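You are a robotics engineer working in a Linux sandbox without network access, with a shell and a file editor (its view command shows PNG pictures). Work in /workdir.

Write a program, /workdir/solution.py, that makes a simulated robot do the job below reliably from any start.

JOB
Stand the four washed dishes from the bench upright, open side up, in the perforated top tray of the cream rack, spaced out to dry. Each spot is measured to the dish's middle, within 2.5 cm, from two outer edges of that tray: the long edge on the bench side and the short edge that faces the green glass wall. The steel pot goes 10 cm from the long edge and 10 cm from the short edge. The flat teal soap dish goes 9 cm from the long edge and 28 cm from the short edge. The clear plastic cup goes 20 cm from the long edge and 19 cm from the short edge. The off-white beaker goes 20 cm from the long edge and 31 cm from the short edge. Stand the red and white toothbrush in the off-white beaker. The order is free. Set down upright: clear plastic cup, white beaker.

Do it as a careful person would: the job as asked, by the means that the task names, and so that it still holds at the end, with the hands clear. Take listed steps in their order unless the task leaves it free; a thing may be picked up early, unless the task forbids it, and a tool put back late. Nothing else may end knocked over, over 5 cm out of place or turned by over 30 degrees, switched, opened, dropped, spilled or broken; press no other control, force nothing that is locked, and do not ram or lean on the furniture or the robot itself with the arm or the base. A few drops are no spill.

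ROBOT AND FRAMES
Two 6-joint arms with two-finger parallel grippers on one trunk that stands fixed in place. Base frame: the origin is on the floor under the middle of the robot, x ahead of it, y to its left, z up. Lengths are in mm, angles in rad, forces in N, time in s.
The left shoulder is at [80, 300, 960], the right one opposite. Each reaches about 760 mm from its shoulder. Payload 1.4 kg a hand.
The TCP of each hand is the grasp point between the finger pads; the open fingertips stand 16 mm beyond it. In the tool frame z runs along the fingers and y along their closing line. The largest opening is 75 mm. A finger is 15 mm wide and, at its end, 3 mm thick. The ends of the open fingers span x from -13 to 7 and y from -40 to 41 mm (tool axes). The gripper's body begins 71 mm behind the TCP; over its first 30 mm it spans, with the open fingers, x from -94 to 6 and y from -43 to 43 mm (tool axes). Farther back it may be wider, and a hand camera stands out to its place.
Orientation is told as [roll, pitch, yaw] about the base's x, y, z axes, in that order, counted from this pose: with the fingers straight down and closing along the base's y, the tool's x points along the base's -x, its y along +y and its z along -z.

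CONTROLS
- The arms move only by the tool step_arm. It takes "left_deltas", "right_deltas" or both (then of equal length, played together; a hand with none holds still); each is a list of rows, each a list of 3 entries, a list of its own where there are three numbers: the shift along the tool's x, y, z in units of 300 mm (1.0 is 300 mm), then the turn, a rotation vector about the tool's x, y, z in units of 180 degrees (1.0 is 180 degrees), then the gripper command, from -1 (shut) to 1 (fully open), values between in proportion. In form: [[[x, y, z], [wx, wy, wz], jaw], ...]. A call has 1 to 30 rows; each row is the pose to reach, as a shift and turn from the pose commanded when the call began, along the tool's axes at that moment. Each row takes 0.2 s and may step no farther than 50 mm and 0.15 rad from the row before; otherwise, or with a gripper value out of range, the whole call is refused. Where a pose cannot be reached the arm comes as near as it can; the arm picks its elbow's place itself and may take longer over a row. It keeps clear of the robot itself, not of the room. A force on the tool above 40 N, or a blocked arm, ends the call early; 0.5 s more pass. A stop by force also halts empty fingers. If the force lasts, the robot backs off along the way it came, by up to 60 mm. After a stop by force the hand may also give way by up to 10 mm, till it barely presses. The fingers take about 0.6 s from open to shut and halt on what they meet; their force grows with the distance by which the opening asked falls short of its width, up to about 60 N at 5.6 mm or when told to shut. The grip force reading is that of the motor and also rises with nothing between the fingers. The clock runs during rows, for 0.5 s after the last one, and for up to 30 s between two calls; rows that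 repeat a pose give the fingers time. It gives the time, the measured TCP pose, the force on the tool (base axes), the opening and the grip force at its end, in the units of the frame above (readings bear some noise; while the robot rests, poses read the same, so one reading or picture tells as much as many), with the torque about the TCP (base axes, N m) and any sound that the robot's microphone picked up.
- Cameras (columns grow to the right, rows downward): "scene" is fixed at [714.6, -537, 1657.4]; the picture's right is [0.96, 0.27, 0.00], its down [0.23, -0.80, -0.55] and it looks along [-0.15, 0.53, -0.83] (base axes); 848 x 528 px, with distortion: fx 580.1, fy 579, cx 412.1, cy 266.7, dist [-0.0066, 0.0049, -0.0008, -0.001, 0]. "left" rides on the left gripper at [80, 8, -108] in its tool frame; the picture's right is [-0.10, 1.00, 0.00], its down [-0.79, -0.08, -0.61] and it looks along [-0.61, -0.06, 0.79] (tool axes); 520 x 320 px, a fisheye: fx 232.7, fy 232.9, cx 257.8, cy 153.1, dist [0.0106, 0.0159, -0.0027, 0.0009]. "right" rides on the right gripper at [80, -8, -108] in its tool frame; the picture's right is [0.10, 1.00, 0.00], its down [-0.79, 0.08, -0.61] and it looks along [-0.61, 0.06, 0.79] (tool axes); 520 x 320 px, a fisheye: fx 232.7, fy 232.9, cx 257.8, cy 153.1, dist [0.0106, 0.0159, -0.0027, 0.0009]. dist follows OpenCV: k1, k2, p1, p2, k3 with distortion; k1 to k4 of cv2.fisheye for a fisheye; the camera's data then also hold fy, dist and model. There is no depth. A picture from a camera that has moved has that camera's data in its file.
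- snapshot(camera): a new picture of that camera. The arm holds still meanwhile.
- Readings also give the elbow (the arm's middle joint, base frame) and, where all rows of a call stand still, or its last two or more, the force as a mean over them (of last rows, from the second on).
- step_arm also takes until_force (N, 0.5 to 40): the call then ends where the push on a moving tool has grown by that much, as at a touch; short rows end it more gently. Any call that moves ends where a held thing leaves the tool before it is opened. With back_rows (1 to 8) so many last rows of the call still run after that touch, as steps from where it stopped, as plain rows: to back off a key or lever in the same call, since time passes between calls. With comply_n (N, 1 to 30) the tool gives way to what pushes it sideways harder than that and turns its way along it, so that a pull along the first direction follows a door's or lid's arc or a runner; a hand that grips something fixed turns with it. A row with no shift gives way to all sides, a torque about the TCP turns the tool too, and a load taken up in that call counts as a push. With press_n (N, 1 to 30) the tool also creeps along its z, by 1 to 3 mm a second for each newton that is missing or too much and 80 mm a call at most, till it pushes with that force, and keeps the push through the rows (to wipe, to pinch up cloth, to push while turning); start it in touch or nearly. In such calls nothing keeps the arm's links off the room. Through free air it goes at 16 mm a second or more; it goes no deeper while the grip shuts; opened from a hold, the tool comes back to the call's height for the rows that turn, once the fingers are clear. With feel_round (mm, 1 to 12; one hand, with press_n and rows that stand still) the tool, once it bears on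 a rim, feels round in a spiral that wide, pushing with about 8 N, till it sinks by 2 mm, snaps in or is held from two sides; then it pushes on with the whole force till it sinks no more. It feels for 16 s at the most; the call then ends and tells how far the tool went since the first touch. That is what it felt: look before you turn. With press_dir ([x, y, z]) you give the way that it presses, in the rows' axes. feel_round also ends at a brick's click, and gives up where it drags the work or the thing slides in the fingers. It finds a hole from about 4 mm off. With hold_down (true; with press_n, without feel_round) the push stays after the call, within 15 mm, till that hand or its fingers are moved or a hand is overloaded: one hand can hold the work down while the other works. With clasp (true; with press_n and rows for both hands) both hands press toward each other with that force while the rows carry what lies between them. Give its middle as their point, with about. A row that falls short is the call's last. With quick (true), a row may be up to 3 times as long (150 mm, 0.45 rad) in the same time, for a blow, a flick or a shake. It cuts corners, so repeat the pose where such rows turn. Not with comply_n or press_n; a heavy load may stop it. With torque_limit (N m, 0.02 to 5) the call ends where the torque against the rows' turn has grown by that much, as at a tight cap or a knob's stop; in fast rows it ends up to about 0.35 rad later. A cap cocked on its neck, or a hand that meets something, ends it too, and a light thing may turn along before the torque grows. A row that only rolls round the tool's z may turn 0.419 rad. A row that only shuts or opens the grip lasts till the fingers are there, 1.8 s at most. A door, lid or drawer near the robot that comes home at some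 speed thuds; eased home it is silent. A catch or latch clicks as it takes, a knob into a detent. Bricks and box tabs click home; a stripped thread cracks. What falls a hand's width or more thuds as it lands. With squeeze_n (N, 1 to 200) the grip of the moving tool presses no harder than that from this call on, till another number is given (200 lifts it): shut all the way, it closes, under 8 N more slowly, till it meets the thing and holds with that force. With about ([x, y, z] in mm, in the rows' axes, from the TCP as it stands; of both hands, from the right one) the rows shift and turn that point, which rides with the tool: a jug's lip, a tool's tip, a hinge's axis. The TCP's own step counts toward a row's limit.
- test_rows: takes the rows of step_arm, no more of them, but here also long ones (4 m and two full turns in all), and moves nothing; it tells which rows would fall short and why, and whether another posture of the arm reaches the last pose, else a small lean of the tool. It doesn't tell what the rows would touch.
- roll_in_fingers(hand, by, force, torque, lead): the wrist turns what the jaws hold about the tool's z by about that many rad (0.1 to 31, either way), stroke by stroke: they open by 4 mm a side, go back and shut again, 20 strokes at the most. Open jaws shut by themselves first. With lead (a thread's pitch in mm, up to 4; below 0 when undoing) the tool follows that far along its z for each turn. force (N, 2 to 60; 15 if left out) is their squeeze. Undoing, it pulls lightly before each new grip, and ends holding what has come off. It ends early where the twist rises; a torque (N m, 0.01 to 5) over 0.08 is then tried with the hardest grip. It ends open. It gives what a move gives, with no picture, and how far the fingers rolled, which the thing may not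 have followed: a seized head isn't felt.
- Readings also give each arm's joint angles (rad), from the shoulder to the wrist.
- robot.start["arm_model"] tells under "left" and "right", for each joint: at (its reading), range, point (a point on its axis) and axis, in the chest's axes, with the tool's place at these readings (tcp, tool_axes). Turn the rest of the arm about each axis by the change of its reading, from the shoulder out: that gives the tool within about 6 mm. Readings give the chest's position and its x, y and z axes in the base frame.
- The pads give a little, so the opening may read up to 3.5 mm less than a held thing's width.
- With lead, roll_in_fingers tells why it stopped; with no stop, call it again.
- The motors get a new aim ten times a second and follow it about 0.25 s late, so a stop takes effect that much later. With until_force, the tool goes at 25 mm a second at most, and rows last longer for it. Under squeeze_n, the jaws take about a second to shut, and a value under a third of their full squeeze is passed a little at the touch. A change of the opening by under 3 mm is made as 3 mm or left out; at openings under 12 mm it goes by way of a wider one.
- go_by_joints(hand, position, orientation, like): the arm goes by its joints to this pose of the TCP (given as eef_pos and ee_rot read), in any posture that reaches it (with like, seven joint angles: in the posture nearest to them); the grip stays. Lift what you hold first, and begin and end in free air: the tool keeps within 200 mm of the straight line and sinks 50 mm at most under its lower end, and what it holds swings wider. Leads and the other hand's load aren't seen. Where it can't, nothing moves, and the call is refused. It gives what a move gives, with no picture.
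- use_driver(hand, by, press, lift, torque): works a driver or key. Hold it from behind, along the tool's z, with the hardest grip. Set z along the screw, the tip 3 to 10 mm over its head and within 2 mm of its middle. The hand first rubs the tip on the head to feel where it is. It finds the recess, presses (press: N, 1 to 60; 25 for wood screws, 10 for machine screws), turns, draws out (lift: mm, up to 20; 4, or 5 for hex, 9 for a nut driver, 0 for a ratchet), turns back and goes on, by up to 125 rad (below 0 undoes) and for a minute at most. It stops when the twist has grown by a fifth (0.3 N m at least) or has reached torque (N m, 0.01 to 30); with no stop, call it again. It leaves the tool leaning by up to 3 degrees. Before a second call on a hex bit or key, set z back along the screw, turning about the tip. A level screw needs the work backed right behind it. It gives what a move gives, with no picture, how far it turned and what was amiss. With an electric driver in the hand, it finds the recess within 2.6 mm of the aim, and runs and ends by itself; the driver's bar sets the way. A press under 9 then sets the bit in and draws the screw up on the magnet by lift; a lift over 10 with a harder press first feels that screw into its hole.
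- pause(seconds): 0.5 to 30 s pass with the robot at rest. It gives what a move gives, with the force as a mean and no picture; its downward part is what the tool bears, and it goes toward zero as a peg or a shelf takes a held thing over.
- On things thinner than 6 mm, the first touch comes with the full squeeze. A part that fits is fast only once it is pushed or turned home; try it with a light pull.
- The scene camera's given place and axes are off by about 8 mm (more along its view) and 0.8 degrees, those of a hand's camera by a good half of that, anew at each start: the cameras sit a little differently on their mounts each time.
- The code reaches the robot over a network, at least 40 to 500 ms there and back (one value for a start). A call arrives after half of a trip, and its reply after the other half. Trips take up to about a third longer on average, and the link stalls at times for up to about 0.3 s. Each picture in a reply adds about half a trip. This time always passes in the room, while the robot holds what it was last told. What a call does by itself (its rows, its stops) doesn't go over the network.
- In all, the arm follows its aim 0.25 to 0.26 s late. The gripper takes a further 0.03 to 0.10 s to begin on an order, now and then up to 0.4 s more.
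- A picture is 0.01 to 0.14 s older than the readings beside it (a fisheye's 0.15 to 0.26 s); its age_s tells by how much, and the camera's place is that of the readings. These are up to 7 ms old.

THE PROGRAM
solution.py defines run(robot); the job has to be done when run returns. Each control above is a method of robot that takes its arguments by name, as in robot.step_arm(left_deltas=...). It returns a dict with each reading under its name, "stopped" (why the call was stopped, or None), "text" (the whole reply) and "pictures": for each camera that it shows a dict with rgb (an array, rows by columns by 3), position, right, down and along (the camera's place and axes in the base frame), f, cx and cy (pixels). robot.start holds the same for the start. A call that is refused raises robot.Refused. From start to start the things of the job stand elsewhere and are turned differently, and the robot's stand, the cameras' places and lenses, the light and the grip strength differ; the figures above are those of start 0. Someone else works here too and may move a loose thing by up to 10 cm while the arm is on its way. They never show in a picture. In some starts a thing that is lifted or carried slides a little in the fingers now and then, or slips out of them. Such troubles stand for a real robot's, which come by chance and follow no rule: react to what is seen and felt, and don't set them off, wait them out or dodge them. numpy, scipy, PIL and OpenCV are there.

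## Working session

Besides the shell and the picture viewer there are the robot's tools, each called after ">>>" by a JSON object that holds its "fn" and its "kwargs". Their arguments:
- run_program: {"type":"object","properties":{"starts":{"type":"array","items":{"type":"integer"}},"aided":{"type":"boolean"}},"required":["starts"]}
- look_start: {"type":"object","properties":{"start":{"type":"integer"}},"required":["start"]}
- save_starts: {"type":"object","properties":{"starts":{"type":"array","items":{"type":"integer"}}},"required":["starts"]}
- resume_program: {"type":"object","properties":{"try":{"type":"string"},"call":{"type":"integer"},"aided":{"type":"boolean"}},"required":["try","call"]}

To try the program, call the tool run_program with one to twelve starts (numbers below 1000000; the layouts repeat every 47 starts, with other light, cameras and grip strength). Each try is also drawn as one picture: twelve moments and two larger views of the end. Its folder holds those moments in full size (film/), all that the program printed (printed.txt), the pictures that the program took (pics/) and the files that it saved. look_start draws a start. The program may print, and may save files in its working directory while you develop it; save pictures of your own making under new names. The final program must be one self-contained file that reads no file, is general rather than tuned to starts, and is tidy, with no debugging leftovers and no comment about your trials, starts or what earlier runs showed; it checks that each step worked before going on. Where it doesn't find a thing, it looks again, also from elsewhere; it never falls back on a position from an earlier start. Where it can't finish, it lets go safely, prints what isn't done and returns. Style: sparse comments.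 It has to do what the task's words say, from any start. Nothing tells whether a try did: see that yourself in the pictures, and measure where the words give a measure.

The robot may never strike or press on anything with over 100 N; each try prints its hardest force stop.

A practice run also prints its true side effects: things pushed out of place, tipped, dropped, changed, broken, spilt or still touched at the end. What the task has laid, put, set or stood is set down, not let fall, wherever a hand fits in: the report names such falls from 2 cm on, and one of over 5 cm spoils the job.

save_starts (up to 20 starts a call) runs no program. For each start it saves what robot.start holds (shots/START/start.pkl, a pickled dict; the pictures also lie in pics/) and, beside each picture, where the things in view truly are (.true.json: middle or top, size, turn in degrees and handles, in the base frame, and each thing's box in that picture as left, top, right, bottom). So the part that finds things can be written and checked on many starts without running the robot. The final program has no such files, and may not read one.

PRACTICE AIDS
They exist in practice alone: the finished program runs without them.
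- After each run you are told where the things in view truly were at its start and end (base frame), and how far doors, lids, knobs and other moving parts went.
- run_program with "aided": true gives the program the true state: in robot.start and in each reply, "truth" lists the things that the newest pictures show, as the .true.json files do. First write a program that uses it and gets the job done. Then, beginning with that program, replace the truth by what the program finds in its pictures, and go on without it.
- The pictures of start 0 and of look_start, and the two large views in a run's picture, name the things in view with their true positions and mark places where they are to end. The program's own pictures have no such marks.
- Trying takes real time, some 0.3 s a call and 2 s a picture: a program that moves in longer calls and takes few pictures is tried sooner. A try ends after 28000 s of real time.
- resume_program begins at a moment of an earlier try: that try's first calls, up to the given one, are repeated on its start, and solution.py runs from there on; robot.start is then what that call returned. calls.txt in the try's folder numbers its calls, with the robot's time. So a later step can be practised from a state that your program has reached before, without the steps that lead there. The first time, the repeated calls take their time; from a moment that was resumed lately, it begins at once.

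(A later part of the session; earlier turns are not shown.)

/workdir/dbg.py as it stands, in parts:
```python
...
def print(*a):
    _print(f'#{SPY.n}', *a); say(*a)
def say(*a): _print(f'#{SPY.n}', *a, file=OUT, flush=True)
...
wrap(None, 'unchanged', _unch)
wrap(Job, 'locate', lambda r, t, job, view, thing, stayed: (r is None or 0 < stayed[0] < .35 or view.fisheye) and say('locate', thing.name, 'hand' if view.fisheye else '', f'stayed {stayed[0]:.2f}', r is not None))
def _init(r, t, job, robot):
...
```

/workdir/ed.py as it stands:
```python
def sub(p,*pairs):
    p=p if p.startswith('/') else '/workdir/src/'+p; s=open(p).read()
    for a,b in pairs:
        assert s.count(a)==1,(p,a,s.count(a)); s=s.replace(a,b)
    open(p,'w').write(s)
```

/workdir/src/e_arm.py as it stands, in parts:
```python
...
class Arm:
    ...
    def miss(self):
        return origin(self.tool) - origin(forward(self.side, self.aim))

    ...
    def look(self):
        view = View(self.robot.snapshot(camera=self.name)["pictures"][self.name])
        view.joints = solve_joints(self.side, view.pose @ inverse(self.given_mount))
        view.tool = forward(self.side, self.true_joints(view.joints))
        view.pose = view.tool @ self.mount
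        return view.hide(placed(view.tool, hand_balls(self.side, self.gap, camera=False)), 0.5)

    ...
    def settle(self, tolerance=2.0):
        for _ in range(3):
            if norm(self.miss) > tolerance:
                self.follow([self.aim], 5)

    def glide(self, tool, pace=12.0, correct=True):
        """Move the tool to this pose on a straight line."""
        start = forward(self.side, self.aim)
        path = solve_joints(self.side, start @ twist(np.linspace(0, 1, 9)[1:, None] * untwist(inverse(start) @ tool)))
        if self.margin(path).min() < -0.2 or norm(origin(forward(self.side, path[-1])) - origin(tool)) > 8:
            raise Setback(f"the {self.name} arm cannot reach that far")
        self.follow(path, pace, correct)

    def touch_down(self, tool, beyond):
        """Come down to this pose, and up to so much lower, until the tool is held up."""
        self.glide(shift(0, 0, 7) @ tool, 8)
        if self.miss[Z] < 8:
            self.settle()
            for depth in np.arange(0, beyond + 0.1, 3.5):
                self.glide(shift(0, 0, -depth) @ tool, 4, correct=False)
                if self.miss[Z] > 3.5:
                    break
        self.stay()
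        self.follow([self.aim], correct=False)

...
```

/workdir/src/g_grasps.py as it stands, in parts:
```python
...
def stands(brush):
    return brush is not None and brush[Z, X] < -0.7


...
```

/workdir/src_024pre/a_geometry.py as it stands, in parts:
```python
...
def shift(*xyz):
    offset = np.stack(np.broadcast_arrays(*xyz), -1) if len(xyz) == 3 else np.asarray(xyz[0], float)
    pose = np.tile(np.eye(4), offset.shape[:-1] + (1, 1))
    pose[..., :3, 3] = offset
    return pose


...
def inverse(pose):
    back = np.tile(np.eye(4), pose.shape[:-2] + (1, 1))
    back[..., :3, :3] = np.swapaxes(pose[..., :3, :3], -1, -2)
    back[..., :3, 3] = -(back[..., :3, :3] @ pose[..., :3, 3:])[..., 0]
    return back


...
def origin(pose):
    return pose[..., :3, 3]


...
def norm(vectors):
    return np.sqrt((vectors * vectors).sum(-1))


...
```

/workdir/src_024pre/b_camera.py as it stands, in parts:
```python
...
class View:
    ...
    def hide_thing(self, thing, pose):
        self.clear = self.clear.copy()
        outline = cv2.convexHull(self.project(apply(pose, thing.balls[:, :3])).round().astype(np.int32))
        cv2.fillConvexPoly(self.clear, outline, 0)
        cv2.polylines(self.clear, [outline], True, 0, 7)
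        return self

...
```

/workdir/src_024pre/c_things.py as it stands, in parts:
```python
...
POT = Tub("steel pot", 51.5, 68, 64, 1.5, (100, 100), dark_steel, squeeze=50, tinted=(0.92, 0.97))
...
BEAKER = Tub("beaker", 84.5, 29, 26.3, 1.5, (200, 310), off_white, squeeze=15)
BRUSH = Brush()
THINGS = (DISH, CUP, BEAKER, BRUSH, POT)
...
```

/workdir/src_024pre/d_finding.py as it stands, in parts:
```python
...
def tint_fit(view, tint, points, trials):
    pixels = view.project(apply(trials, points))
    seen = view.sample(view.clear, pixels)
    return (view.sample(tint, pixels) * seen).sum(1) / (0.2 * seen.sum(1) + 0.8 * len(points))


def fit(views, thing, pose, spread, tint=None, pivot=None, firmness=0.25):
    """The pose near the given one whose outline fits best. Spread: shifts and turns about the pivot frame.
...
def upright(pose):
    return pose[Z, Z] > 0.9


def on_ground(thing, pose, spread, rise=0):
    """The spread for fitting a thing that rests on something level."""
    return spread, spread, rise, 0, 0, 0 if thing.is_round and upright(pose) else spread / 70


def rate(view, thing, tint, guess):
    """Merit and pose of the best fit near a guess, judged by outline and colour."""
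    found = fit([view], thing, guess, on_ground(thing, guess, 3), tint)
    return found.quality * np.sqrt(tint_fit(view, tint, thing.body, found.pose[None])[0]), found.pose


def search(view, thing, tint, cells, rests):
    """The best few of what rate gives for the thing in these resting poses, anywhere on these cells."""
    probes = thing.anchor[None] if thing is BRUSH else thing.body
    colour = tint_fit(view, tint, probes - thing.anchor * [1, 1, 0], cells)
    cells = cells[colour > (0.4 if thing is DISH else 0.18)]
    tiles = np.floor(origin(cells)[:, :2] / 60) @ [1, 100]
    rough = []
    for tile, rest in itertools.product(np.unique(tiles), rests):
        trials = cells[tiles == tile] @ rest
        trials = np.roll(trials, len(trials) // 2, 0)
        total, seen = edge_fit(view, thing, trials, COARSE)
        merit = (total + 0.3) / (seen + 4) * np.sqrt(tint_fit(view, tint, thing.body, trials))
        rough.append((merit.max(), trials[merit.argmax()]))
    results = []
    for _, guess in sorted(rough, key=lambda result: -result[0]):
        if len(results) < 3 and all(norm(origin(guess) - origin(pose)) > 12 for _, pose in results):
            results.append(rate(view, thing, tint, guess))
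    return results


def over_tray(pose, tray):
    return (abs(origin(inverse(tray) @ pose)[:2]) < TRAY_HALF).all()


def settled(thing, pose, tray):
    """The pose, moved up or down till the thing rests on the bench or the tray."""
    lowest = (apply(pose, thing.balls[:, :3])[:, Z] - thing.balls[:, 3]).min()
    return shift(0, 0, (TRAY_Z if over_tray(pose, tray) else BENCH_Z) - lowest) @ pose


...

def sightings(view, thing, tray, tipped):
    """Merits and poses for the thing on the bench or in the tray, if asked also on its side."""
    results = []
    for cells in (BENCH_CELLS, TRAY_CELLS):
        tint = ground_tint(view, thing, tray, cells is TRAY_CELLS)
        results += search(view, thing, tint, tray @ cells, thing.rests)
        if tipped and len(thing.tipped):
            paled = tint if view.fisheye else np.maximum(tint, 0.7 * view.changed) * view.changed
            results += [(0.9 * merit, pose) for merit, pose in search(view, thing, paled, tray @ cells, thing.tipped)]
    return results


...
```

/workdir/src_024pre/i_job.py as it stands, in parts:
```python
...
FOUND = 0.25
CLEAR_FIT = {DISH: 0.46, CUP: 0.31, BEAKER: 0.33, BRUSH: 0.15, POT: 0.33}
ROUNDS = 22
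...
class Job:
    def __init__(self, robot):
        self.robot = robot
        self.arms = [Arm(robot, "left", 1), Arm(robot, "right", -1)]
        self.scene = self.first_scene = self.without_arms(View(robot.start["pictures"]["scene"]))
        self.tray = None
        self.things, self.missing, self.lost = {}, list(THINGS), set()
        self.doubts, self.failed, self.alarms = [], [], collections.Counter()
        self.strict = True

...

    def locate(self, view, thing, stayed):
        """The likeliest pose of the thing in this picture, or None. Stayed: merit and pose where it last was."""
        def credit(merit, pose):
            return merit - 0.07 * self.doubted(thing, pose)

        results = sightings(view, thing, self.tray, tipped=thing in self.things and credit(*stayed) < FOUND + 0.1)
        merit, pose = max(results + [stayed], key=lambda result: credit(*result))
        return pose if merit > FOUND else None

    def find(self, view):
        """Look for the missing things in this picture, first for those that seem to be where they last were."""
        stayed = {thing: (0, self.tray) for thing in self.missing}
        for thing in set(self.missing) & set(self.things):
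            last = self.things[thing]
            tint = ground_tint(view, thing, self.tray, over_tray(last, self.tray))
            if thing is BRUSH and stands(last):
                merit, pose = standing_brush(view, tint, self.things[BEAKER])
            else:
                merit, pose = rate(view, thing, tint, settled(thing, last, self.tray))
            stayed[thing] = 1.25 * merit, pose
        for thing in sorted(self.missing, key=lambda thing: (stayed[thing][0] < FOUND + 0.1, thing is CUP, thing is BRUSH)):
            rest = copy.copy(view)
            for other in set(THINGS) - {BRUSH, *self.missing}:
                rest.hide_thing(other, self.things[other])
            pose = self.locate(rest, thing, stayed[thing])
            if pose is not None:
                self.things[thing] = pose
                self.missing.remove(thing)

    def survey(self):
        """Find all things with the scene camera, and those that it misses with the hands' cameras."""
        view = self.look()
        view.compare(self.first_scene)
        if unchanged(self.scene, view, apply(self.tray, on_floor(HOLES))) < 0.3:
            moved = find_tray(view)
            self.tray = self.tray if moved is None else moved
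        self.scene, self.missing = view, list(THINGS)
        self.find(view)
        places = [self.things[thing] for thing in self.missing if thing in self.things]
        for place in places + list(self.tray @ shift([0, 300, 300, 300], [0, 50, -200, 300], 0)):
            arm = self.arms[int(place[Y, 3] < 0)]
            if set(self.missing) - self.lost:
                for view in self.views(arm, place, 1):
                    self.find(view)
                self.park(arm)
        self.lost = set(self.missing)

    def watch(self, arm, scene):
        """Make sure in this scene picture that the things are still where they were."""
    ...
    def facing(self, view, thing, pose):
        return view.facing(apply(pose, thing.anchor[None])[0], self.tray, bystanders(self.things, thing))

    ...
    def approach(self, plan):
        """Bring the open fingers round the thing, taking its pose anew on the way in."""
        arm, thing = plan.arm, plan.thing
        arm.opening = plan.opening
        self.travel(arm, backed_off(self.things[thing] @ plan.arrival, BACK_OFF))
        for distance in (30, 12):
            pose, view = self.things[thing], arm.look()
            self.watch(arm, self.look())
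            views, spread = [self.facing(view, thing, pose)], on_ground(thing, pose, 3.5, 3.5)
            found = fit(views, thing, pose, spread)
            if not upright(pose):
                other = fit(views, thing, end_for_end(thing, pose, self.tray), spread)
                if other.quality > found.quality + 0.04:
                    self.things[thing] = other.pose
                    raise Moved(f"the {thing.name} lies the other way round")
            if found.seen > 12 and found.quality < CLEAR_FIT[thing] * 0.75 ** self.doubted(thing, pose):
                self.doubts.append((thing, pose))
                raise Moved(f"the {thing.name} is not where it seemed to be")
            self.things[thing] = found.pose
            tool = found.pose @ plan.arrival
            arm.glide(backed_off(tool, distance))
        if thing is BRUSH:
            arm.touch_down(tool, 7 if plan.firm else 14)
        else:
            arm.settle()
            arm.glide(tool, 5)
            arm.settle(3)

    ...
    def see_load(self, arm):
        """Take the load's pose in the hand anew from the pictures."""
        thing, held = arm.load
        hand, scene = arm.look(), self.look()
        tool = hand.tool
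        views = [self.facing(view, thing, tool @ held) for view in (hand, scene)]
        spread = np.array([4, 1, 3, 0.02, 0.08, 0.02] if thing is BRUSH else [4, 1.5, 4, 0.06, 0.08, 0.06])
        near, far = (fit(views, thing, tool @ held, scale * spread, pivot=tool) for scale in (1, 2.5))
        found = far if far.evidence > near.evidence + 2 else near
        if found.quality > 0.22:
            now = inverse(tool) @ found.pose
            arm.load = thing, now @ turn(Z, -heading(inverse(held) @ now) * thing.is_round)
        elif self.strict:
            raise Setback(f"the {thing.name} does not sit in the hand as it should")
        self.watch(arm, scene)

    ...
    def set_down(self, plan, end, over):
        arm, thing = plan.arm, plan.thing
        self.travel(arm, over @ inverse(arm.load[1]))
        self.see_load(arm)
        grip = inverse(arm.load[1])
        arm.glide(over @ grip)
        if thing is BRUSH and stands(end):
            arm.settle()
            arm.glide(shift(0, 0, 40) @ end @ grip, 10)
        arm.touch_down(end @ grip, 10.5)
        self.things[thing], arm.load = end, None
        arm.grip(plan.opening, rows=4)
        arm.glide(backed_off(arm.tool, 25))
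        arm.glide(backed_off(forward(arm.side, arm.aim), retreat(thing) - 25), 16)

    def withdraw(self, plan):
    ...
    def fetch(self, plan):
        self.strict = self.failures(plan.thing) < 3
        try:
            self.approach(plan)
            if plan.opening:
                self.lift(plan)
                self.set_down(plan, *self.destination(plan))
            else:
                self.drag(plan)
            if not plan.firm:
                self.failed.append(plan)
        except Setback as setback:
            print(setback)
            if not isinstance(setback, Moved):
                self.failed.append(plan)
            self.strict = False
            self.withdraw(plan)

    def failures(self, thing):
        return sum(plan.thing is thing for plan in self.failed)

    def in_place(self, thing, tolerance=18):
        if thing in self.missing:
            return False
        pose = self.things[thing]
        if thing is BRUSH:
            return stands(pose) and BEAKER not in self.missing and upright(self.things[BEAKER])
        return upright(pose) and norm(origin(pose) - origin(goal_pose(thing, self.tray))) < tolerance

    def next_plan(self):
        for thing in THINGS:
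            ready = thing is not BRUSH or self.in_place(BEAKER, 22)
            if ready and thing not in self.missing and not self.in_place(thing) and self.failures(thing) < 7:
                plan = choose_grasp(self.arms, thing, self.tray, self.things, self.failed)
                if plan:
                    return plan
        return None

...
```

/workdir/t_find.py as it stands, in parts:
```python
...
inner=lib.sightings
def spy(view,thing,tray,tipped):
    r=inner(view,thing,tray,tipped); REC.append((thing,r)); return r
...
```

```bash
cd /workdir && python3 - <<'EOF'
from ed import sub
sub('e_arm.py',
('''        if self.miss[Z] < 8:
            self.settle()
''','''        touched_early = 8 < self.miss[Z] < 22
        if not touched_early:
            self.settle()
'''))
sub('d_finding.py',
('''def rate(view, thing, tint, guess):
    """Merit and pose of the best fit near a guess, judged by outline and colour."""
    found = fit([view], thing, guess, on_ground(thing, guess, 3), tint)
    return found.quality * np.sqrt(tint_fit(view, tint, thing.body, found.pose[None])[0]), found.pose


def search(view, thing, tint, cells, rests):
    """The best few of what rate gives for the thing in these resting poses, anywhere on these cells."""
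    probes = thing.anchor[None] if thing is BRUSH else thing.body
''','''def rate(views, thing, tint, guess):
    """Merit and pose of the best fit near a guess, judged by the outline and by the colour in the first view."""
    found = fit(views, thing, guess, on_ground(thing, guess, 3), tint)
    return found.quality * np.sqrt(tint_fit(views[0], tint, thing.body, found.pose[None])[0]), found.pose


def search(views, thing, tint, cells, rests):
    """The best few of what rate gives for the thing in these resting poses, anywhere on these cells."""
    view, probes = views[0], thing.anchor[None] if thing is BRUSH else thing.body
'''),
("results.append(rate(view, thing, tint, guess))","results.append(rate(views, thing, tint, guess))"),
('''def sightings(view, thing, tray, tipped):
    """Merits and poses for the thing on the bench or in the tray, if asked also on its side."""
    results = []
''','''def sightings(views, thing, tray, tipped):
    """Merits and poses for the thing on the bench or in the tray, if asked also on its side."""
    view, results = views[0], []
'''),
("results += search(view, thing, tint, tray @ cells, thing.rests)","results += search(views, thing, tint, tray @ cells, thing.rests)"),
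("in search(view, thing, paled,","in search(views, thing, paled,"))
sub('i_job.py',
("BRUSH: 0.15, POT","BRUSH: 0.45, POT"),
('''        self.doubts, self.failed, self.alarms = [], [], collections.Counter()
''','''        self.doubts, self.failed = [], []
        self.alarms, self.tries = collections.Counter(), collections.Counter()
'''),
('''    def locate(self, view, thing, stayed):
        """The likeliest pose of the thing in this picture, or None. Stayed: merit and pose where it last was."""
''','''    def locate(self, views, thing, stayed):
        """The likeliest pose of the thing in these pictures, or None. Stayed: merit and pose where it last was."""
'''),
("sightings(view, thing,","sightings(views, thing,"),
('''    def find(self, view):
        """Look for the missing things in this picture, first for those that seem to be where they last were."""
        stayed = {thing: (0, self.tray) for thing in self.missing}
''','''    def surprising(self, thing, pose):
        """Whether the thing would have to have been knocked or dropped to get there."""
        last = self.things.get(thing, pose)
        if stands(pose) or upright(pose) == upright(last) and norm(origin(pose) - origin(last)) < 15:
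            return False
        return not upright(pose) or over_tray(pose, self.tray) or over_tray(last, self.tray)

    def find(self, *views):
        """Look for the missing things, first for those that seem to be where they last were.

        Gives the surprising poses that only one picture speaks for.
        """
        view, hints = views[0], []
        stayed = {thing: (0, self.tray) for thing in self.missing}
'''),
("merit, pose = rate(view, thing, tint, settled(thing, last, self.tray))",
 "merit, pose = rate([view], thing, tint, settled(thing, last, self.tray))"),
('''            rest = copy.copy(view)
            for other in set(THINGS) - {BRUSH, *self.missing}:
                rest.hide_thing(other, self.things[other])
            pose = self.locate(rest, thing, stayed[thing])
            if pose is not None:
                self.things[thing] = pose
                self.missing.remove(thing)
''','''            rests = [copy.copy(view) for view in views]
            for rest, other in itertools.product(rests, set(THINGS) - {BRUSH, *self.missing}):
                rest.hide_thing(other, self.things[other])
            pose = self.locate(rests, thing, stayed[thing])
            if pose is not None and len(views) == 1 and self.surprising(thing, pose):
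                hints.append(pose)
            elif pose is not None:
                self.things[thing] = pose
                self.missing.remove(thing)
        return hints
'''),
('''        self.find(view)
        places = [self.things[thing] for thing in self.missing if thing in self.things]
''','''        hints = self.find(view)
        places = hints + [self.things[thing] for thing in self.missing if thing in self.things]
'''),
('''            if set(self.missing) - self.lost:
                for view in self.views(arm, place, 1):
                    self.find(view)
''','''            if set(self.missing) - self.lost:
                for view in self.views(arm, place, 1):
                    self.find(view, self.scene)
'''),
('''            pose, view = self.things[thing], arm.look()
            self.watch(arm, self.look())
            views, spread = [self.facing(view, thing, pose)], on_ground(thing, pose, 3.5, 3.5)
''','''            pose, hand, scene = self.things[thing], arm.look(), self.look()
            self.watch(arm, scene)
            views = [self.facing(view, thing, pose) for view in ((hand, scene) if thing is BRUSH else (hand,))]
            spread = on_ground(thing, pose, 3.5, 2 if thing is BRUSH else 3.5)
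'''),
('''        spread = np.array([4, 1, 3, 0.02, 0.08, 0.02] if thing is BRUSH else [4, 1.5, 4, 0.06, 0.08, 0.06])
''','''        spread = np.array([4, 1.5, 4, 0.06, 0.08, 0.06])
'''),
("        if found.quality > 0.22:\n","        if found.quality > (0.4 if thing is BRUSH else 0.22):\n"),
('''        if thing is BRUSH and stands(end):
            arm.settle()
            arm.glide(shift(0, 0, 40) @ end @ grip, 10)
        arm.touch_down(end @ grip, 10.5)
''','''        try:
            if thing is BRUSH and stands(end):
                arm.settle()
                arm.glide(shift(0, 0, 40) @ end @ grip, 10)
            arm.touch_down(end @ grip, 10.5)
        except Setback:
            arm.glide(over @ grip, correct=False)
            raise
'''),
('''        self.strict = self.failures(plan.thing) < 3
''','''        self.tries[plan.thing] += 1
        self.strict = sum(earlier.thing is plan.thing for earlier in self.failed) < 3
'''),
('''    def failures(self, thing):
        return sum(plan.thing is thing for plan in self.failed)

''',''),
('''        for thing in THINGS:
            ready = thing is not BRUSH or self.in_place(BEAKER, 22)
            if ready and thing not in self.missing and not self.in_place(thing) and self.failures(thing) < 7:
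''','''        for thing in sorted(THINGS, key=lambda thing: self.tries[thing] // 5):
            ready = thing is not BRUSH or self.in_place(BEAKER, 22)
            if ready and thing not in self.missing and not self.in_place(thing) and self.tries[thing] < 10:
'''))
sub('/workdir/dbg.py',
("lambda r, t, job, view, thing, stayed: (r is None or 0 < stayed[0] < .35 or view.fisheye) and say('locate', thing.name, 'hand' if view.fisheye else '', f'stayed {stayed[0]:.2f}', r is not None))",
 "lambda r, t, job, views, thing, stayed: (r is None or 0 < stayed[0] < .35 or views[0].fisheye or job.surprising(thing, r)) and say('locate', thing.name, 'hand' if views[0].fisheye else '', f'stayed {stayed[0]:.2f}', r is not None and (origin(inverse(job.tray) @ r).round().tolist(), 'upright', upright(r), 'surprise', job.surprising(thing, r))))"))
EOF
python3 build.py verb.py dbg.py; sed -n '/def surprising/,/def watch/p' src/i_job.py
```

```text
    def surprising(self, thing, pose):
        """Whether the thing would have to have been knocked or dropped to get there."""
        last = self.things.get(thing, pose)
        if stands(pose) or upright(pose) == upright(last) and norm(origin(pose) - origin(last)) < 15:
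            return False
        return not upright(pose) or over_tray(pose, self.tray) or over_tray(last, self.tray)

    def find(self, *views):
        """Look for the missing things, first for those that seem to be where they last were.

        Gives the surprising poses that only one picture speaks for.
        """
        view, hints = views[0], []
        stayed = {thing: (0, self.tray) for thing in self.missing}
        for thing in set(self.missing) & set(self.things):
            last = self.things[thing]
            tint = ground_tint(view, thing, self.tray, over_tray(last, self.tray))
            if thing is BRUSH and stands(last):
                merit, pose = standing_brush(view, tint, self.things[BEAKER])
            else:
                merit, pose = rate([view], thing, tint, settled(thing, last, self.tray))
            stayed[thing] = 1.25 * merit, pose
        for thing in sorted(self.missing, key=lambda thing: (stayed[thing][0] < FOUND + 0.1, thing is CUP, thing is BRUSH)):
            rests = [copy.copy(view) for view in views]
            for rest, other in itertools.product(rests, set(THINGS) - {BRUSH, *self.missing}):
                rest.hide_thing(other, self.things[other])
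            pose = self.locate(rests, thing, stayed[thing])
            if pose is not None and len(views) == 1 and self.surprising(thing, pose):
                hints.append(pose)
            elif pose is not None:
                self.things[thing] = pose
                self.missing.remove(thing)
        return hints

    def survey(self):
        """Find all things with the scene camera, and those that it misses with the hands' cameras."""
        view = self.look()
        view.compare(self.first_scene)
        if unchanged(self.scene, view, apply(self.tray, on_floor(HOLES))) < 0.3:
            moved = find_tray(view)
            self.tray = self.tray if moved is None else moved
        self.scene, self.missing = view, list(THINGS)
        hints = self.find(view)
        places = hints + [self.things[thing] for thing in self.missing if thing in self.things]
        for place in places + list(self.tray @ shift([0, 300, 300, 300], [0, 50, -200, 300], 0)):
            arm = self.arms[int(place[Y, 3] < 0)]
            if set(self.missing) - self.lost:
                for view in self.views(arm, place, 1):
                    self.find(view, self.scene)
                self.park(arm)
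        self.lost = set(self.missing)

    def watch(self, arm, scene):
```

```bash
cd /workdir && python3 - <<'EOF'
from ed import sub
sub('i_job.py',
('''        if stands(pose) or upright(pose) == upright(last) and norm(origin(pose) - origin(last)) < 15:
            return False
''','''        stayed = upright(pose) == upright(last) and norm(origin(pose) - origin(last)) < 15
        if stayed or (thing is BRUSH and stands(pose)):
            return False
'''),
('''                hints.append(pose)
''','''                hints.append(pose)
                self.lost.discard(thing)
'''))
EOF
python3 build.py verb.py dbg.py; sed -i 's/def spy(view,thing/def spy(view,thing/' t_find.py; timeout 500 python3 t_find.py '[3,20,52]' ; python3 -c "
print([ (s,s%47) for s in (3040,3090,3139,3187,3235,3283,3331,3380,3428,3476)])
print([47*70+l for l in (32,35,37,38,39,40,41,43,44)], 2360%47, 2459%47, 2654%47)"
```

```text
beaker far 3 median -0.20 -0.26(52) -0.20(20) -0.18(3)
beaker lead 3 median 0.22 0.19(52) 0.22(3) 0.31(20)
beaker true 3 median 0.45 0.39(3) 0.45(52) 0.52(20)
cup far 3 median 0.00 0.00(3) 0.00(20) 0.00(52)
cup lead 3 median 0.36 0.31(20) 0.36(3) 0.53(52)
cup true 3 median 0.53 0.51(20) 0.53(3) 0.53(52)
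dish far 3 median 0.00 0.00(3) 0.00(20) 0.00(52)
dish lead 3 median 0.29 0.26(3) 0.29(52) 0.35(20)
dish true 3 median 0.53 0.52(3) 0.53(52) 0.57(20)
pot far 3 median 0.00 -0.14(52) 0.00(3) 0.00(20)
pot lead 3 median 0.30 0.22(52) 0.30(3) 0.30(20)
pot true 3 median 0.51 0.48(52) 0.51(20) 0.51(3)
toothbrush far 3 median 0.00 -0.15(52) 0.00(3) 0.00(20)
toothbrush lead 3 median 0.21 -0.18(52) 0.21(3) 0.22(20)
toothbrush true 3 median 0.52 0.00(52) 0.52(3) 0.55(20)
6.726842403411865
[(3040, 32), (3090, 35), (3139, 37), (3187, 38), (3235, 39), (3283, 40), (3331, 41), (3380, 43), (3428, 44), (3476, 45)]
[3322, 3325, 3327, 3328, 3329, 3330, 3331, 3333, 3334] 10 15 22
```

>>> {"fn": "run_program", "kwargs": {"starts": [2360,2654], "aided": true}}

```text
start 2360: the program ran to its end; ended at 345 s after 200 calls; force stops 0; side effects: none; picture: runs/025_start2360/film.png
truly, at the start (base frame, mm): steel pot middle [678.0, -260.0, 826.0], turned -90.0 degrees; top rack tray top [390.0, -50.0, 820.0], turned -90.0 degrees; soap dish middle [745.0, 254.0, 808.0], turned -90.0 degrees; clear dosing cup middle [647.0, -110.0, 835.0], turned -90.0 degrees; white beaker middle [628.0, 79.0, 843.0], turned 20.0 degrees; old toothbrush middle [665.0, -47.0, 805.0], turned -90.0 degrees; yellow bench drawer middle [754.0, -347.0, 669.0], slid to 0.0 (shut 0.0, open 330.0); green bench drawer middle [754.0, 200.0, 669.0], slid to 0.0 (shut 0.0, open 330.0)
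truly, at the end (base frame, mm): steel pot middle [425.0, -138.0, 846.0], turned -29.0 degrees; top rack tray top [390.0, -50.0, 820.0], turned -90.0 degrees; soap dish middle [438.0, 38.0, 828.0], turned -88.0 degrees; clear dosing cup middle [323.0, -53.0, 855.0], turned -99.0 degrees; white beaker middle [324.0, 74.0, 863.0], turned -71.0 degrees; old toothbrush middle [329.0, 54.0, 904.0], turned -161.0 degrees
truly, parts that move: yellow bench drawer slides from 0 (shut) to 330 (open) mm: 0 at the start, 0 to 0 on the way, 0 at the end; green bench drawer slides from 0 (shut) to 330 (open) mm: 0 at the start, 0 to 0 on the way, 0 at the end
#200 Everything is in place.
#200 time 498 cpu 48

start 2654: the program ran to its end; ended at 368 s after 192 calls; force stops 0; side effects: none; picture: runs/025_start2654/film.png
truly, at the start (base frame, mm): steel pot middle [678.0, -160.0, 826.0], turned -90.0 degrees; top rack tray top [390.0, 50.0, 820.0], turned -90.0 degrees; soap dish middle [640.0, 216.0, 808.0], turned -90.0 degrees; clear dosing cup middle [647.0, -10.0, 835.0], turned -90.0 degrees; white beaker middle [761.0, 195.0, 843.0], turned 32.0 degrees; old toothbrush middle [665.0, 53.0, 805.0], turned -90.0 degrees; green bench drawer middle [754.0, 300.0, 669.0], slid to 0.0 (shut 0.0, open 330.0); yellow bench drawer middle [754.0, -247.0, 669.0], slid to 0.0 (shut 0.0, open 330.0)
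truly, at the end (base frame, mm): steel pot middle [425.0, -38.0, 846.0], turned -69.0 degrees; top rack tray top [390.0, 50.0, 820.0], turned -90.0 degrees; soap dish middle [438.0, 138.0, 828.0], turned -49.0 degrees; clear dosing cup middle [324.0, 48.0, 855.0], turned -119.0 degrees; white beaker middle [331.0, 167.0, 863.0], turned -36.0 degrees; old toothbrush middle [348.0, 180.0, 904.0], turned 133.0 degrees
truly, parts that move: green bench drawer slides from 0 (shut) to 330 (open) mm: 0 at the start, 0 to 0 on the way, 0 at the end; yellow bench drawer slides from 0 (shut) to 330 (open) mm: 0 at the start, 0 to 0 on the way, 0 at the end; frosted sliding door slides from 0 (shut) to 650 (open) mm: 650 at the start, 650 to 650 on the way, 650 at the end
#192 Everything is in place.
#192 time 546 cpu 61
```

View /workdir/runs/025_start2654/film.png

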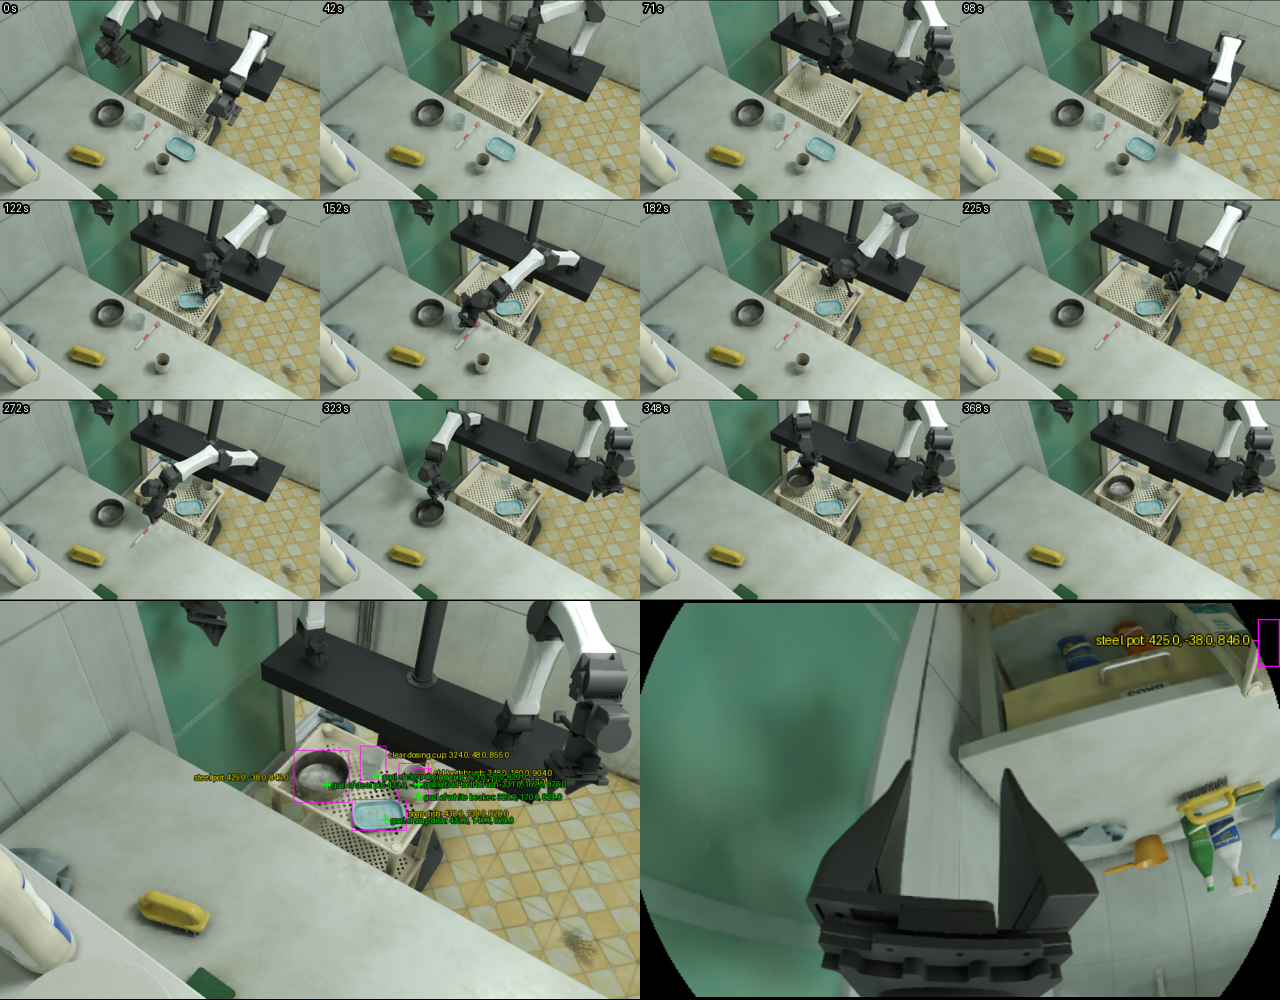

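```bash
cd /workdir && grep -v "send\|SURVEY" runs/025_start2654/dbg.txt | cut -c1-200 | head -70
```

```text
#35 CAL 110s [389.8  50.3 820. ] -0.2 {'name': 'top rack tray', 'top': [390.0, 50.0, 820.0], 'size': [320.0, 210.0], 'yaw': -90.0} [(array([ 0.7, -0.1, -0.1,  3.8, -1.4,  0.7]), array([0.2, 1.1, 1.2])
#36 PLAN soap dish ('left', 'firm True open 31 place 0.0 tilt 35 askew 0', [-8.0, 61.0, 23.0])
#40 fit 1 soap dish q 0.60 seen 32 ev 15.3 moved [-4.9  0.8  0.3  0.   0.  -0. ] err [-5.7  1.5  0.8] tilt 0/0
#43 fit 1 soap dish q 0.59 seen 30 ev 14.0 moved [-0.5  0.3 -0.5  0.   0.   0.1] err [-6.2  1.8  0.3] tilt 0/0
#46 grip 0 gap 2.0 F 24.1 miss [ 3.6 -0.6  1.4]
#49 fit 2 soap dish q 0.55 seen 47 ev 19.4 moved [ 2.  -6.1  3.3 -6.6  1.  -1.7] err [-0.1 -1.  -0. ] tilt 6/6
#49 fit 2 soap dish q 0.56 seen 47 ev 19.9 moved [ 2.  -7.8  2.1 -7.1 -1.4 -1.8] err [-0.4 -2.6 -1.3] tilt 6/7
#53 fit 2 soap dish q 0.53 seen 51 ev 20.2 moved [-3.2  0.7 -0.5  0.  -1.2  0.7] err [-0.2 -0.2 -0.6] tilt 1/1
#53 fit 2 soap dish q 0.54 seen 51 ev 20.7 moved [-3.3  0.3 -0.4  0.5 -1.2  2. ] err [ 0.  -0.7 -0.5] tilt 1/1
#59 down [ 6.2 -1.6 -1.8]
#60 grip 31 gap 30.9 F 0.1 miss [ 2.4 -0.8  0.4]
#64 PLAN clear cup ('left', 'firm True open 75.0 place 0.1 tilt 55 askew 0', [-0.0, 1.0, 49.0])
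#68 unchanged 0.61 [259.0, -60.0, 15.0]
#68 fit 1 clear cup q 0.41 seen 29 ev 8.0 moved [-4.8 -5.3 -0.3  0.   0.   0. ] err [-3.2 -5.  -0. ] tilt 0/0
#71 fit 1 clear cup q 0.43 seen 20 ev 6.1 moved [-1.  -0.8  0.3  0.   0.   0. ] err [-4.2 -5.8  0.3] tilt 0/0
#76 grip 0 gap 57.5 F 10.3 miss [-0.5 -1.3 -1. ]
#79 fit 2 clear cup q 0.49 seen 14 ev 5.4 moved [-3.4  4.5  1.1 -0.5  0.8  0. ] err [0.4 4.8 2.7] tilt 1/2
#79 fit 2 clear cup q 0.49 seen 14 ev 5.4 moved [-3.3  4.4  1.2 -1.1  0.6  0.6] err [0.3 5.  2.8] tilt 1/2
#83 fit 2 clear cup q 0.39 seen 18 ev 4.8 moved [0.2 1.5 0.1 1.2 0.7 0.2] err [-1.9 -1.2  0.3] tilt 1/1
#83 fit 2 clear cup q 0.39 seen 18 ev 4.8 moved [0.2 1.4 0.2 0.8 0.9 0.9] err [-1.7 -1.1  0.3] tilt 1/1
#90 down [ 0.6 -2.8 -0.9]
#91 grip 75.0 gap 74.5 F 0.0 miss [-1.3  0.1 -1. ]
#95 PLAN beaker ('left', 'firm True open 75.0 place 0.0 tilt 60 askew 0', [-1.0, 0.0, 54.0])
#99 fit 1 beaker q 0.53 seen 20 ev 8.4 moved [-3.9  0.4 -0.5  0.   0.   0. ] err [-3.9  1.  -1.2] tilt 0/0
#102 fit 1 beaker q 0.50 seen 20 ev 7.7 moved [-2.7 -0.7  0.3  0.   0.   0. ] err [-6.6  0.3 -0.9] tilt 0/0
#105 grip 0 gap 59.3 F 13.6 miss [ 0.4 -2.4  1.2]
#109 fit 2 beaker q 0.40 seen 26 ev 7.0 moved [ 3.4 -0.4 -0.1 -0.4 -1.7  0.8] err [-3.7  7.2  3. ] tilt 1/0
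#109 fit 2 beaker q 0.40 seen 28 ev 7.4 moved [17.7 -0.6 -2.8  2.4 -7.4 -2.3] err [ 6.2  5.1 -0.3] tilt 1/7
#113 fit 2 beaker q 0.48 seen 24 ev 8.6 moved [ 0.8 -0.3 -0.  -0.2 -1.1 -1.4] err [-1.7  2.  -0.1] tilt 2/2
#113 fit 2 beaker q 0.48 seen 23 ev 8.3 moved [ 1.4 -0.8  0.2 -1.3 -2.   2.5] err [-1.4  2.2  0.1] tilt 2/2
#120 down [ 4.  -2.2 -0. ]
#121 grip 75.0 gap 75.0 F 0.1 miss [ 0.5  0.2 -0.3]
#125 PLAN toothbrush ('left', 'firm True open 34 place 3.9 tilt 35 askew 0', [-45.0, 0.0, 18.0])
#129 fit 2 toothbrush q 0.81 seen 25 ev 17.9 moved [-2.4 -0.  -0.5  0.   0.   0.3] err [-3.7  0.1 -0.5] tilt 90/90
#132 fit 2 toothbrush q 0.75 seen 19 ev 12.4 moved [ 0.2  1.5  0.2  0.   0.  -0.8] err [-3.5  1.6 -0.3] tilt 90/90
#138 down [-0.3  1.4  0.2]
#139 grip 0 gap 6.2 F 25.9 miss [ 0.6 -0.4  0.6]
#142 fit 2 toothbrush q 0.80 seen 33 ev 22.7 moved [ 4.  -3.   1.5 -2.1 -0.4 -2. ] err [0.5 1.6 4. ] tilt 89/90
#142 fit 2 toothbrush q 0.81 seen 32 ev 22.8 moved [ 5.  -4.2 -0.3 -4.   0.6 -2.7] err [1.5 0.6 2. ] tilt 89/89
#146 fit 2 toothbrush q 0.83 seen 33 ev 23.7 moved [ 0.7  2.2 -0.1  1.6 -0.3  1.7] err [-2.2  1.7 -0.2] tilt 17/17
#146 fit 2 toothbrush q 0.83 seen 33 ev 23.7 moved [ 0.7  2.5 -0.4  2.5 -0.2  1.9] err [-2.   1.6 -0.2] tilt 17/17
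#153 down [-0.4 -1.2  0.7]
#154 grip 34 gap 34.2 F 0.0 miss [-0.3 -0.8 -0.5]
#158 locate beaker  stayed 0.35 ([-60.0, 118.0, 0.0], 'upright', np.True_, 'surprise', False)
#158 PLAN steel pot ('right', 'firm True open 48.56 place 0.0 tilt 30 askew 0', [-62.0, 24.0, 41.0])
#162 fit 1 steel pot q 0.44 seen 26 ev 8.1 moved [-0.5 -5.9  0.1  0.   0.   0. ] err [-1.1 -4.6 -0.1] tilt 0/0
#165 fit 1 steel pot q 0.41 seen 26 ev 7.1 moved [ 0.   1.3 -0.9  0.   0.   0. ] err [-1.1 -3.3 -1.1] tilt 0/0
#171 grip 0 gap 4.4 F 58.0 miss [4.3 0.8 1.3]
#177 fit 2 steel pot q 0.32 seen 44 ev 7.7 moved [ 0.5  8.5 -5.9  2.3  1.2  2.7] err [ 9.2 -0.9  0. ] tilt 1/2
#177 fit 2 steel pot q 0.36 seen 44 ev 9.6 moved [-0.3 14.4 -5.3  3.  -0.4  5.3] err [7.8 4.6 0.6] tilt 1/4
#181 fit 2 steel pot q 0.46 seen 47 ev 15.2 moved [-2.  -3.8  3.8  2.4 -0.4 -4.4] err [ 1.1  1.1 -2.5] tilt 2/3
#181 fit 2 steel pot q 0.46 seen 48 ev 15.3 moved [-2.7 -3.7  4.   2.7 -0.1 -5. ] err [ 0.5  0.9 -2.3] tilt 2/3
#187 down [ 2.3  2.8 -2.1]
#188 grip 48.56 gap 48.4 F 0.2 miss [5.3 4.6 2.5]
#192 unchanged 0.67 [-0.0, 0.0, 0.0]
#192 locate beaker  stayed 0.34 ([-60.0, 118.0, 0.0], 'upright', np.True_, 'surprise', False)
#192 Everything is in place.
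#192 time 546 cpu 61
```

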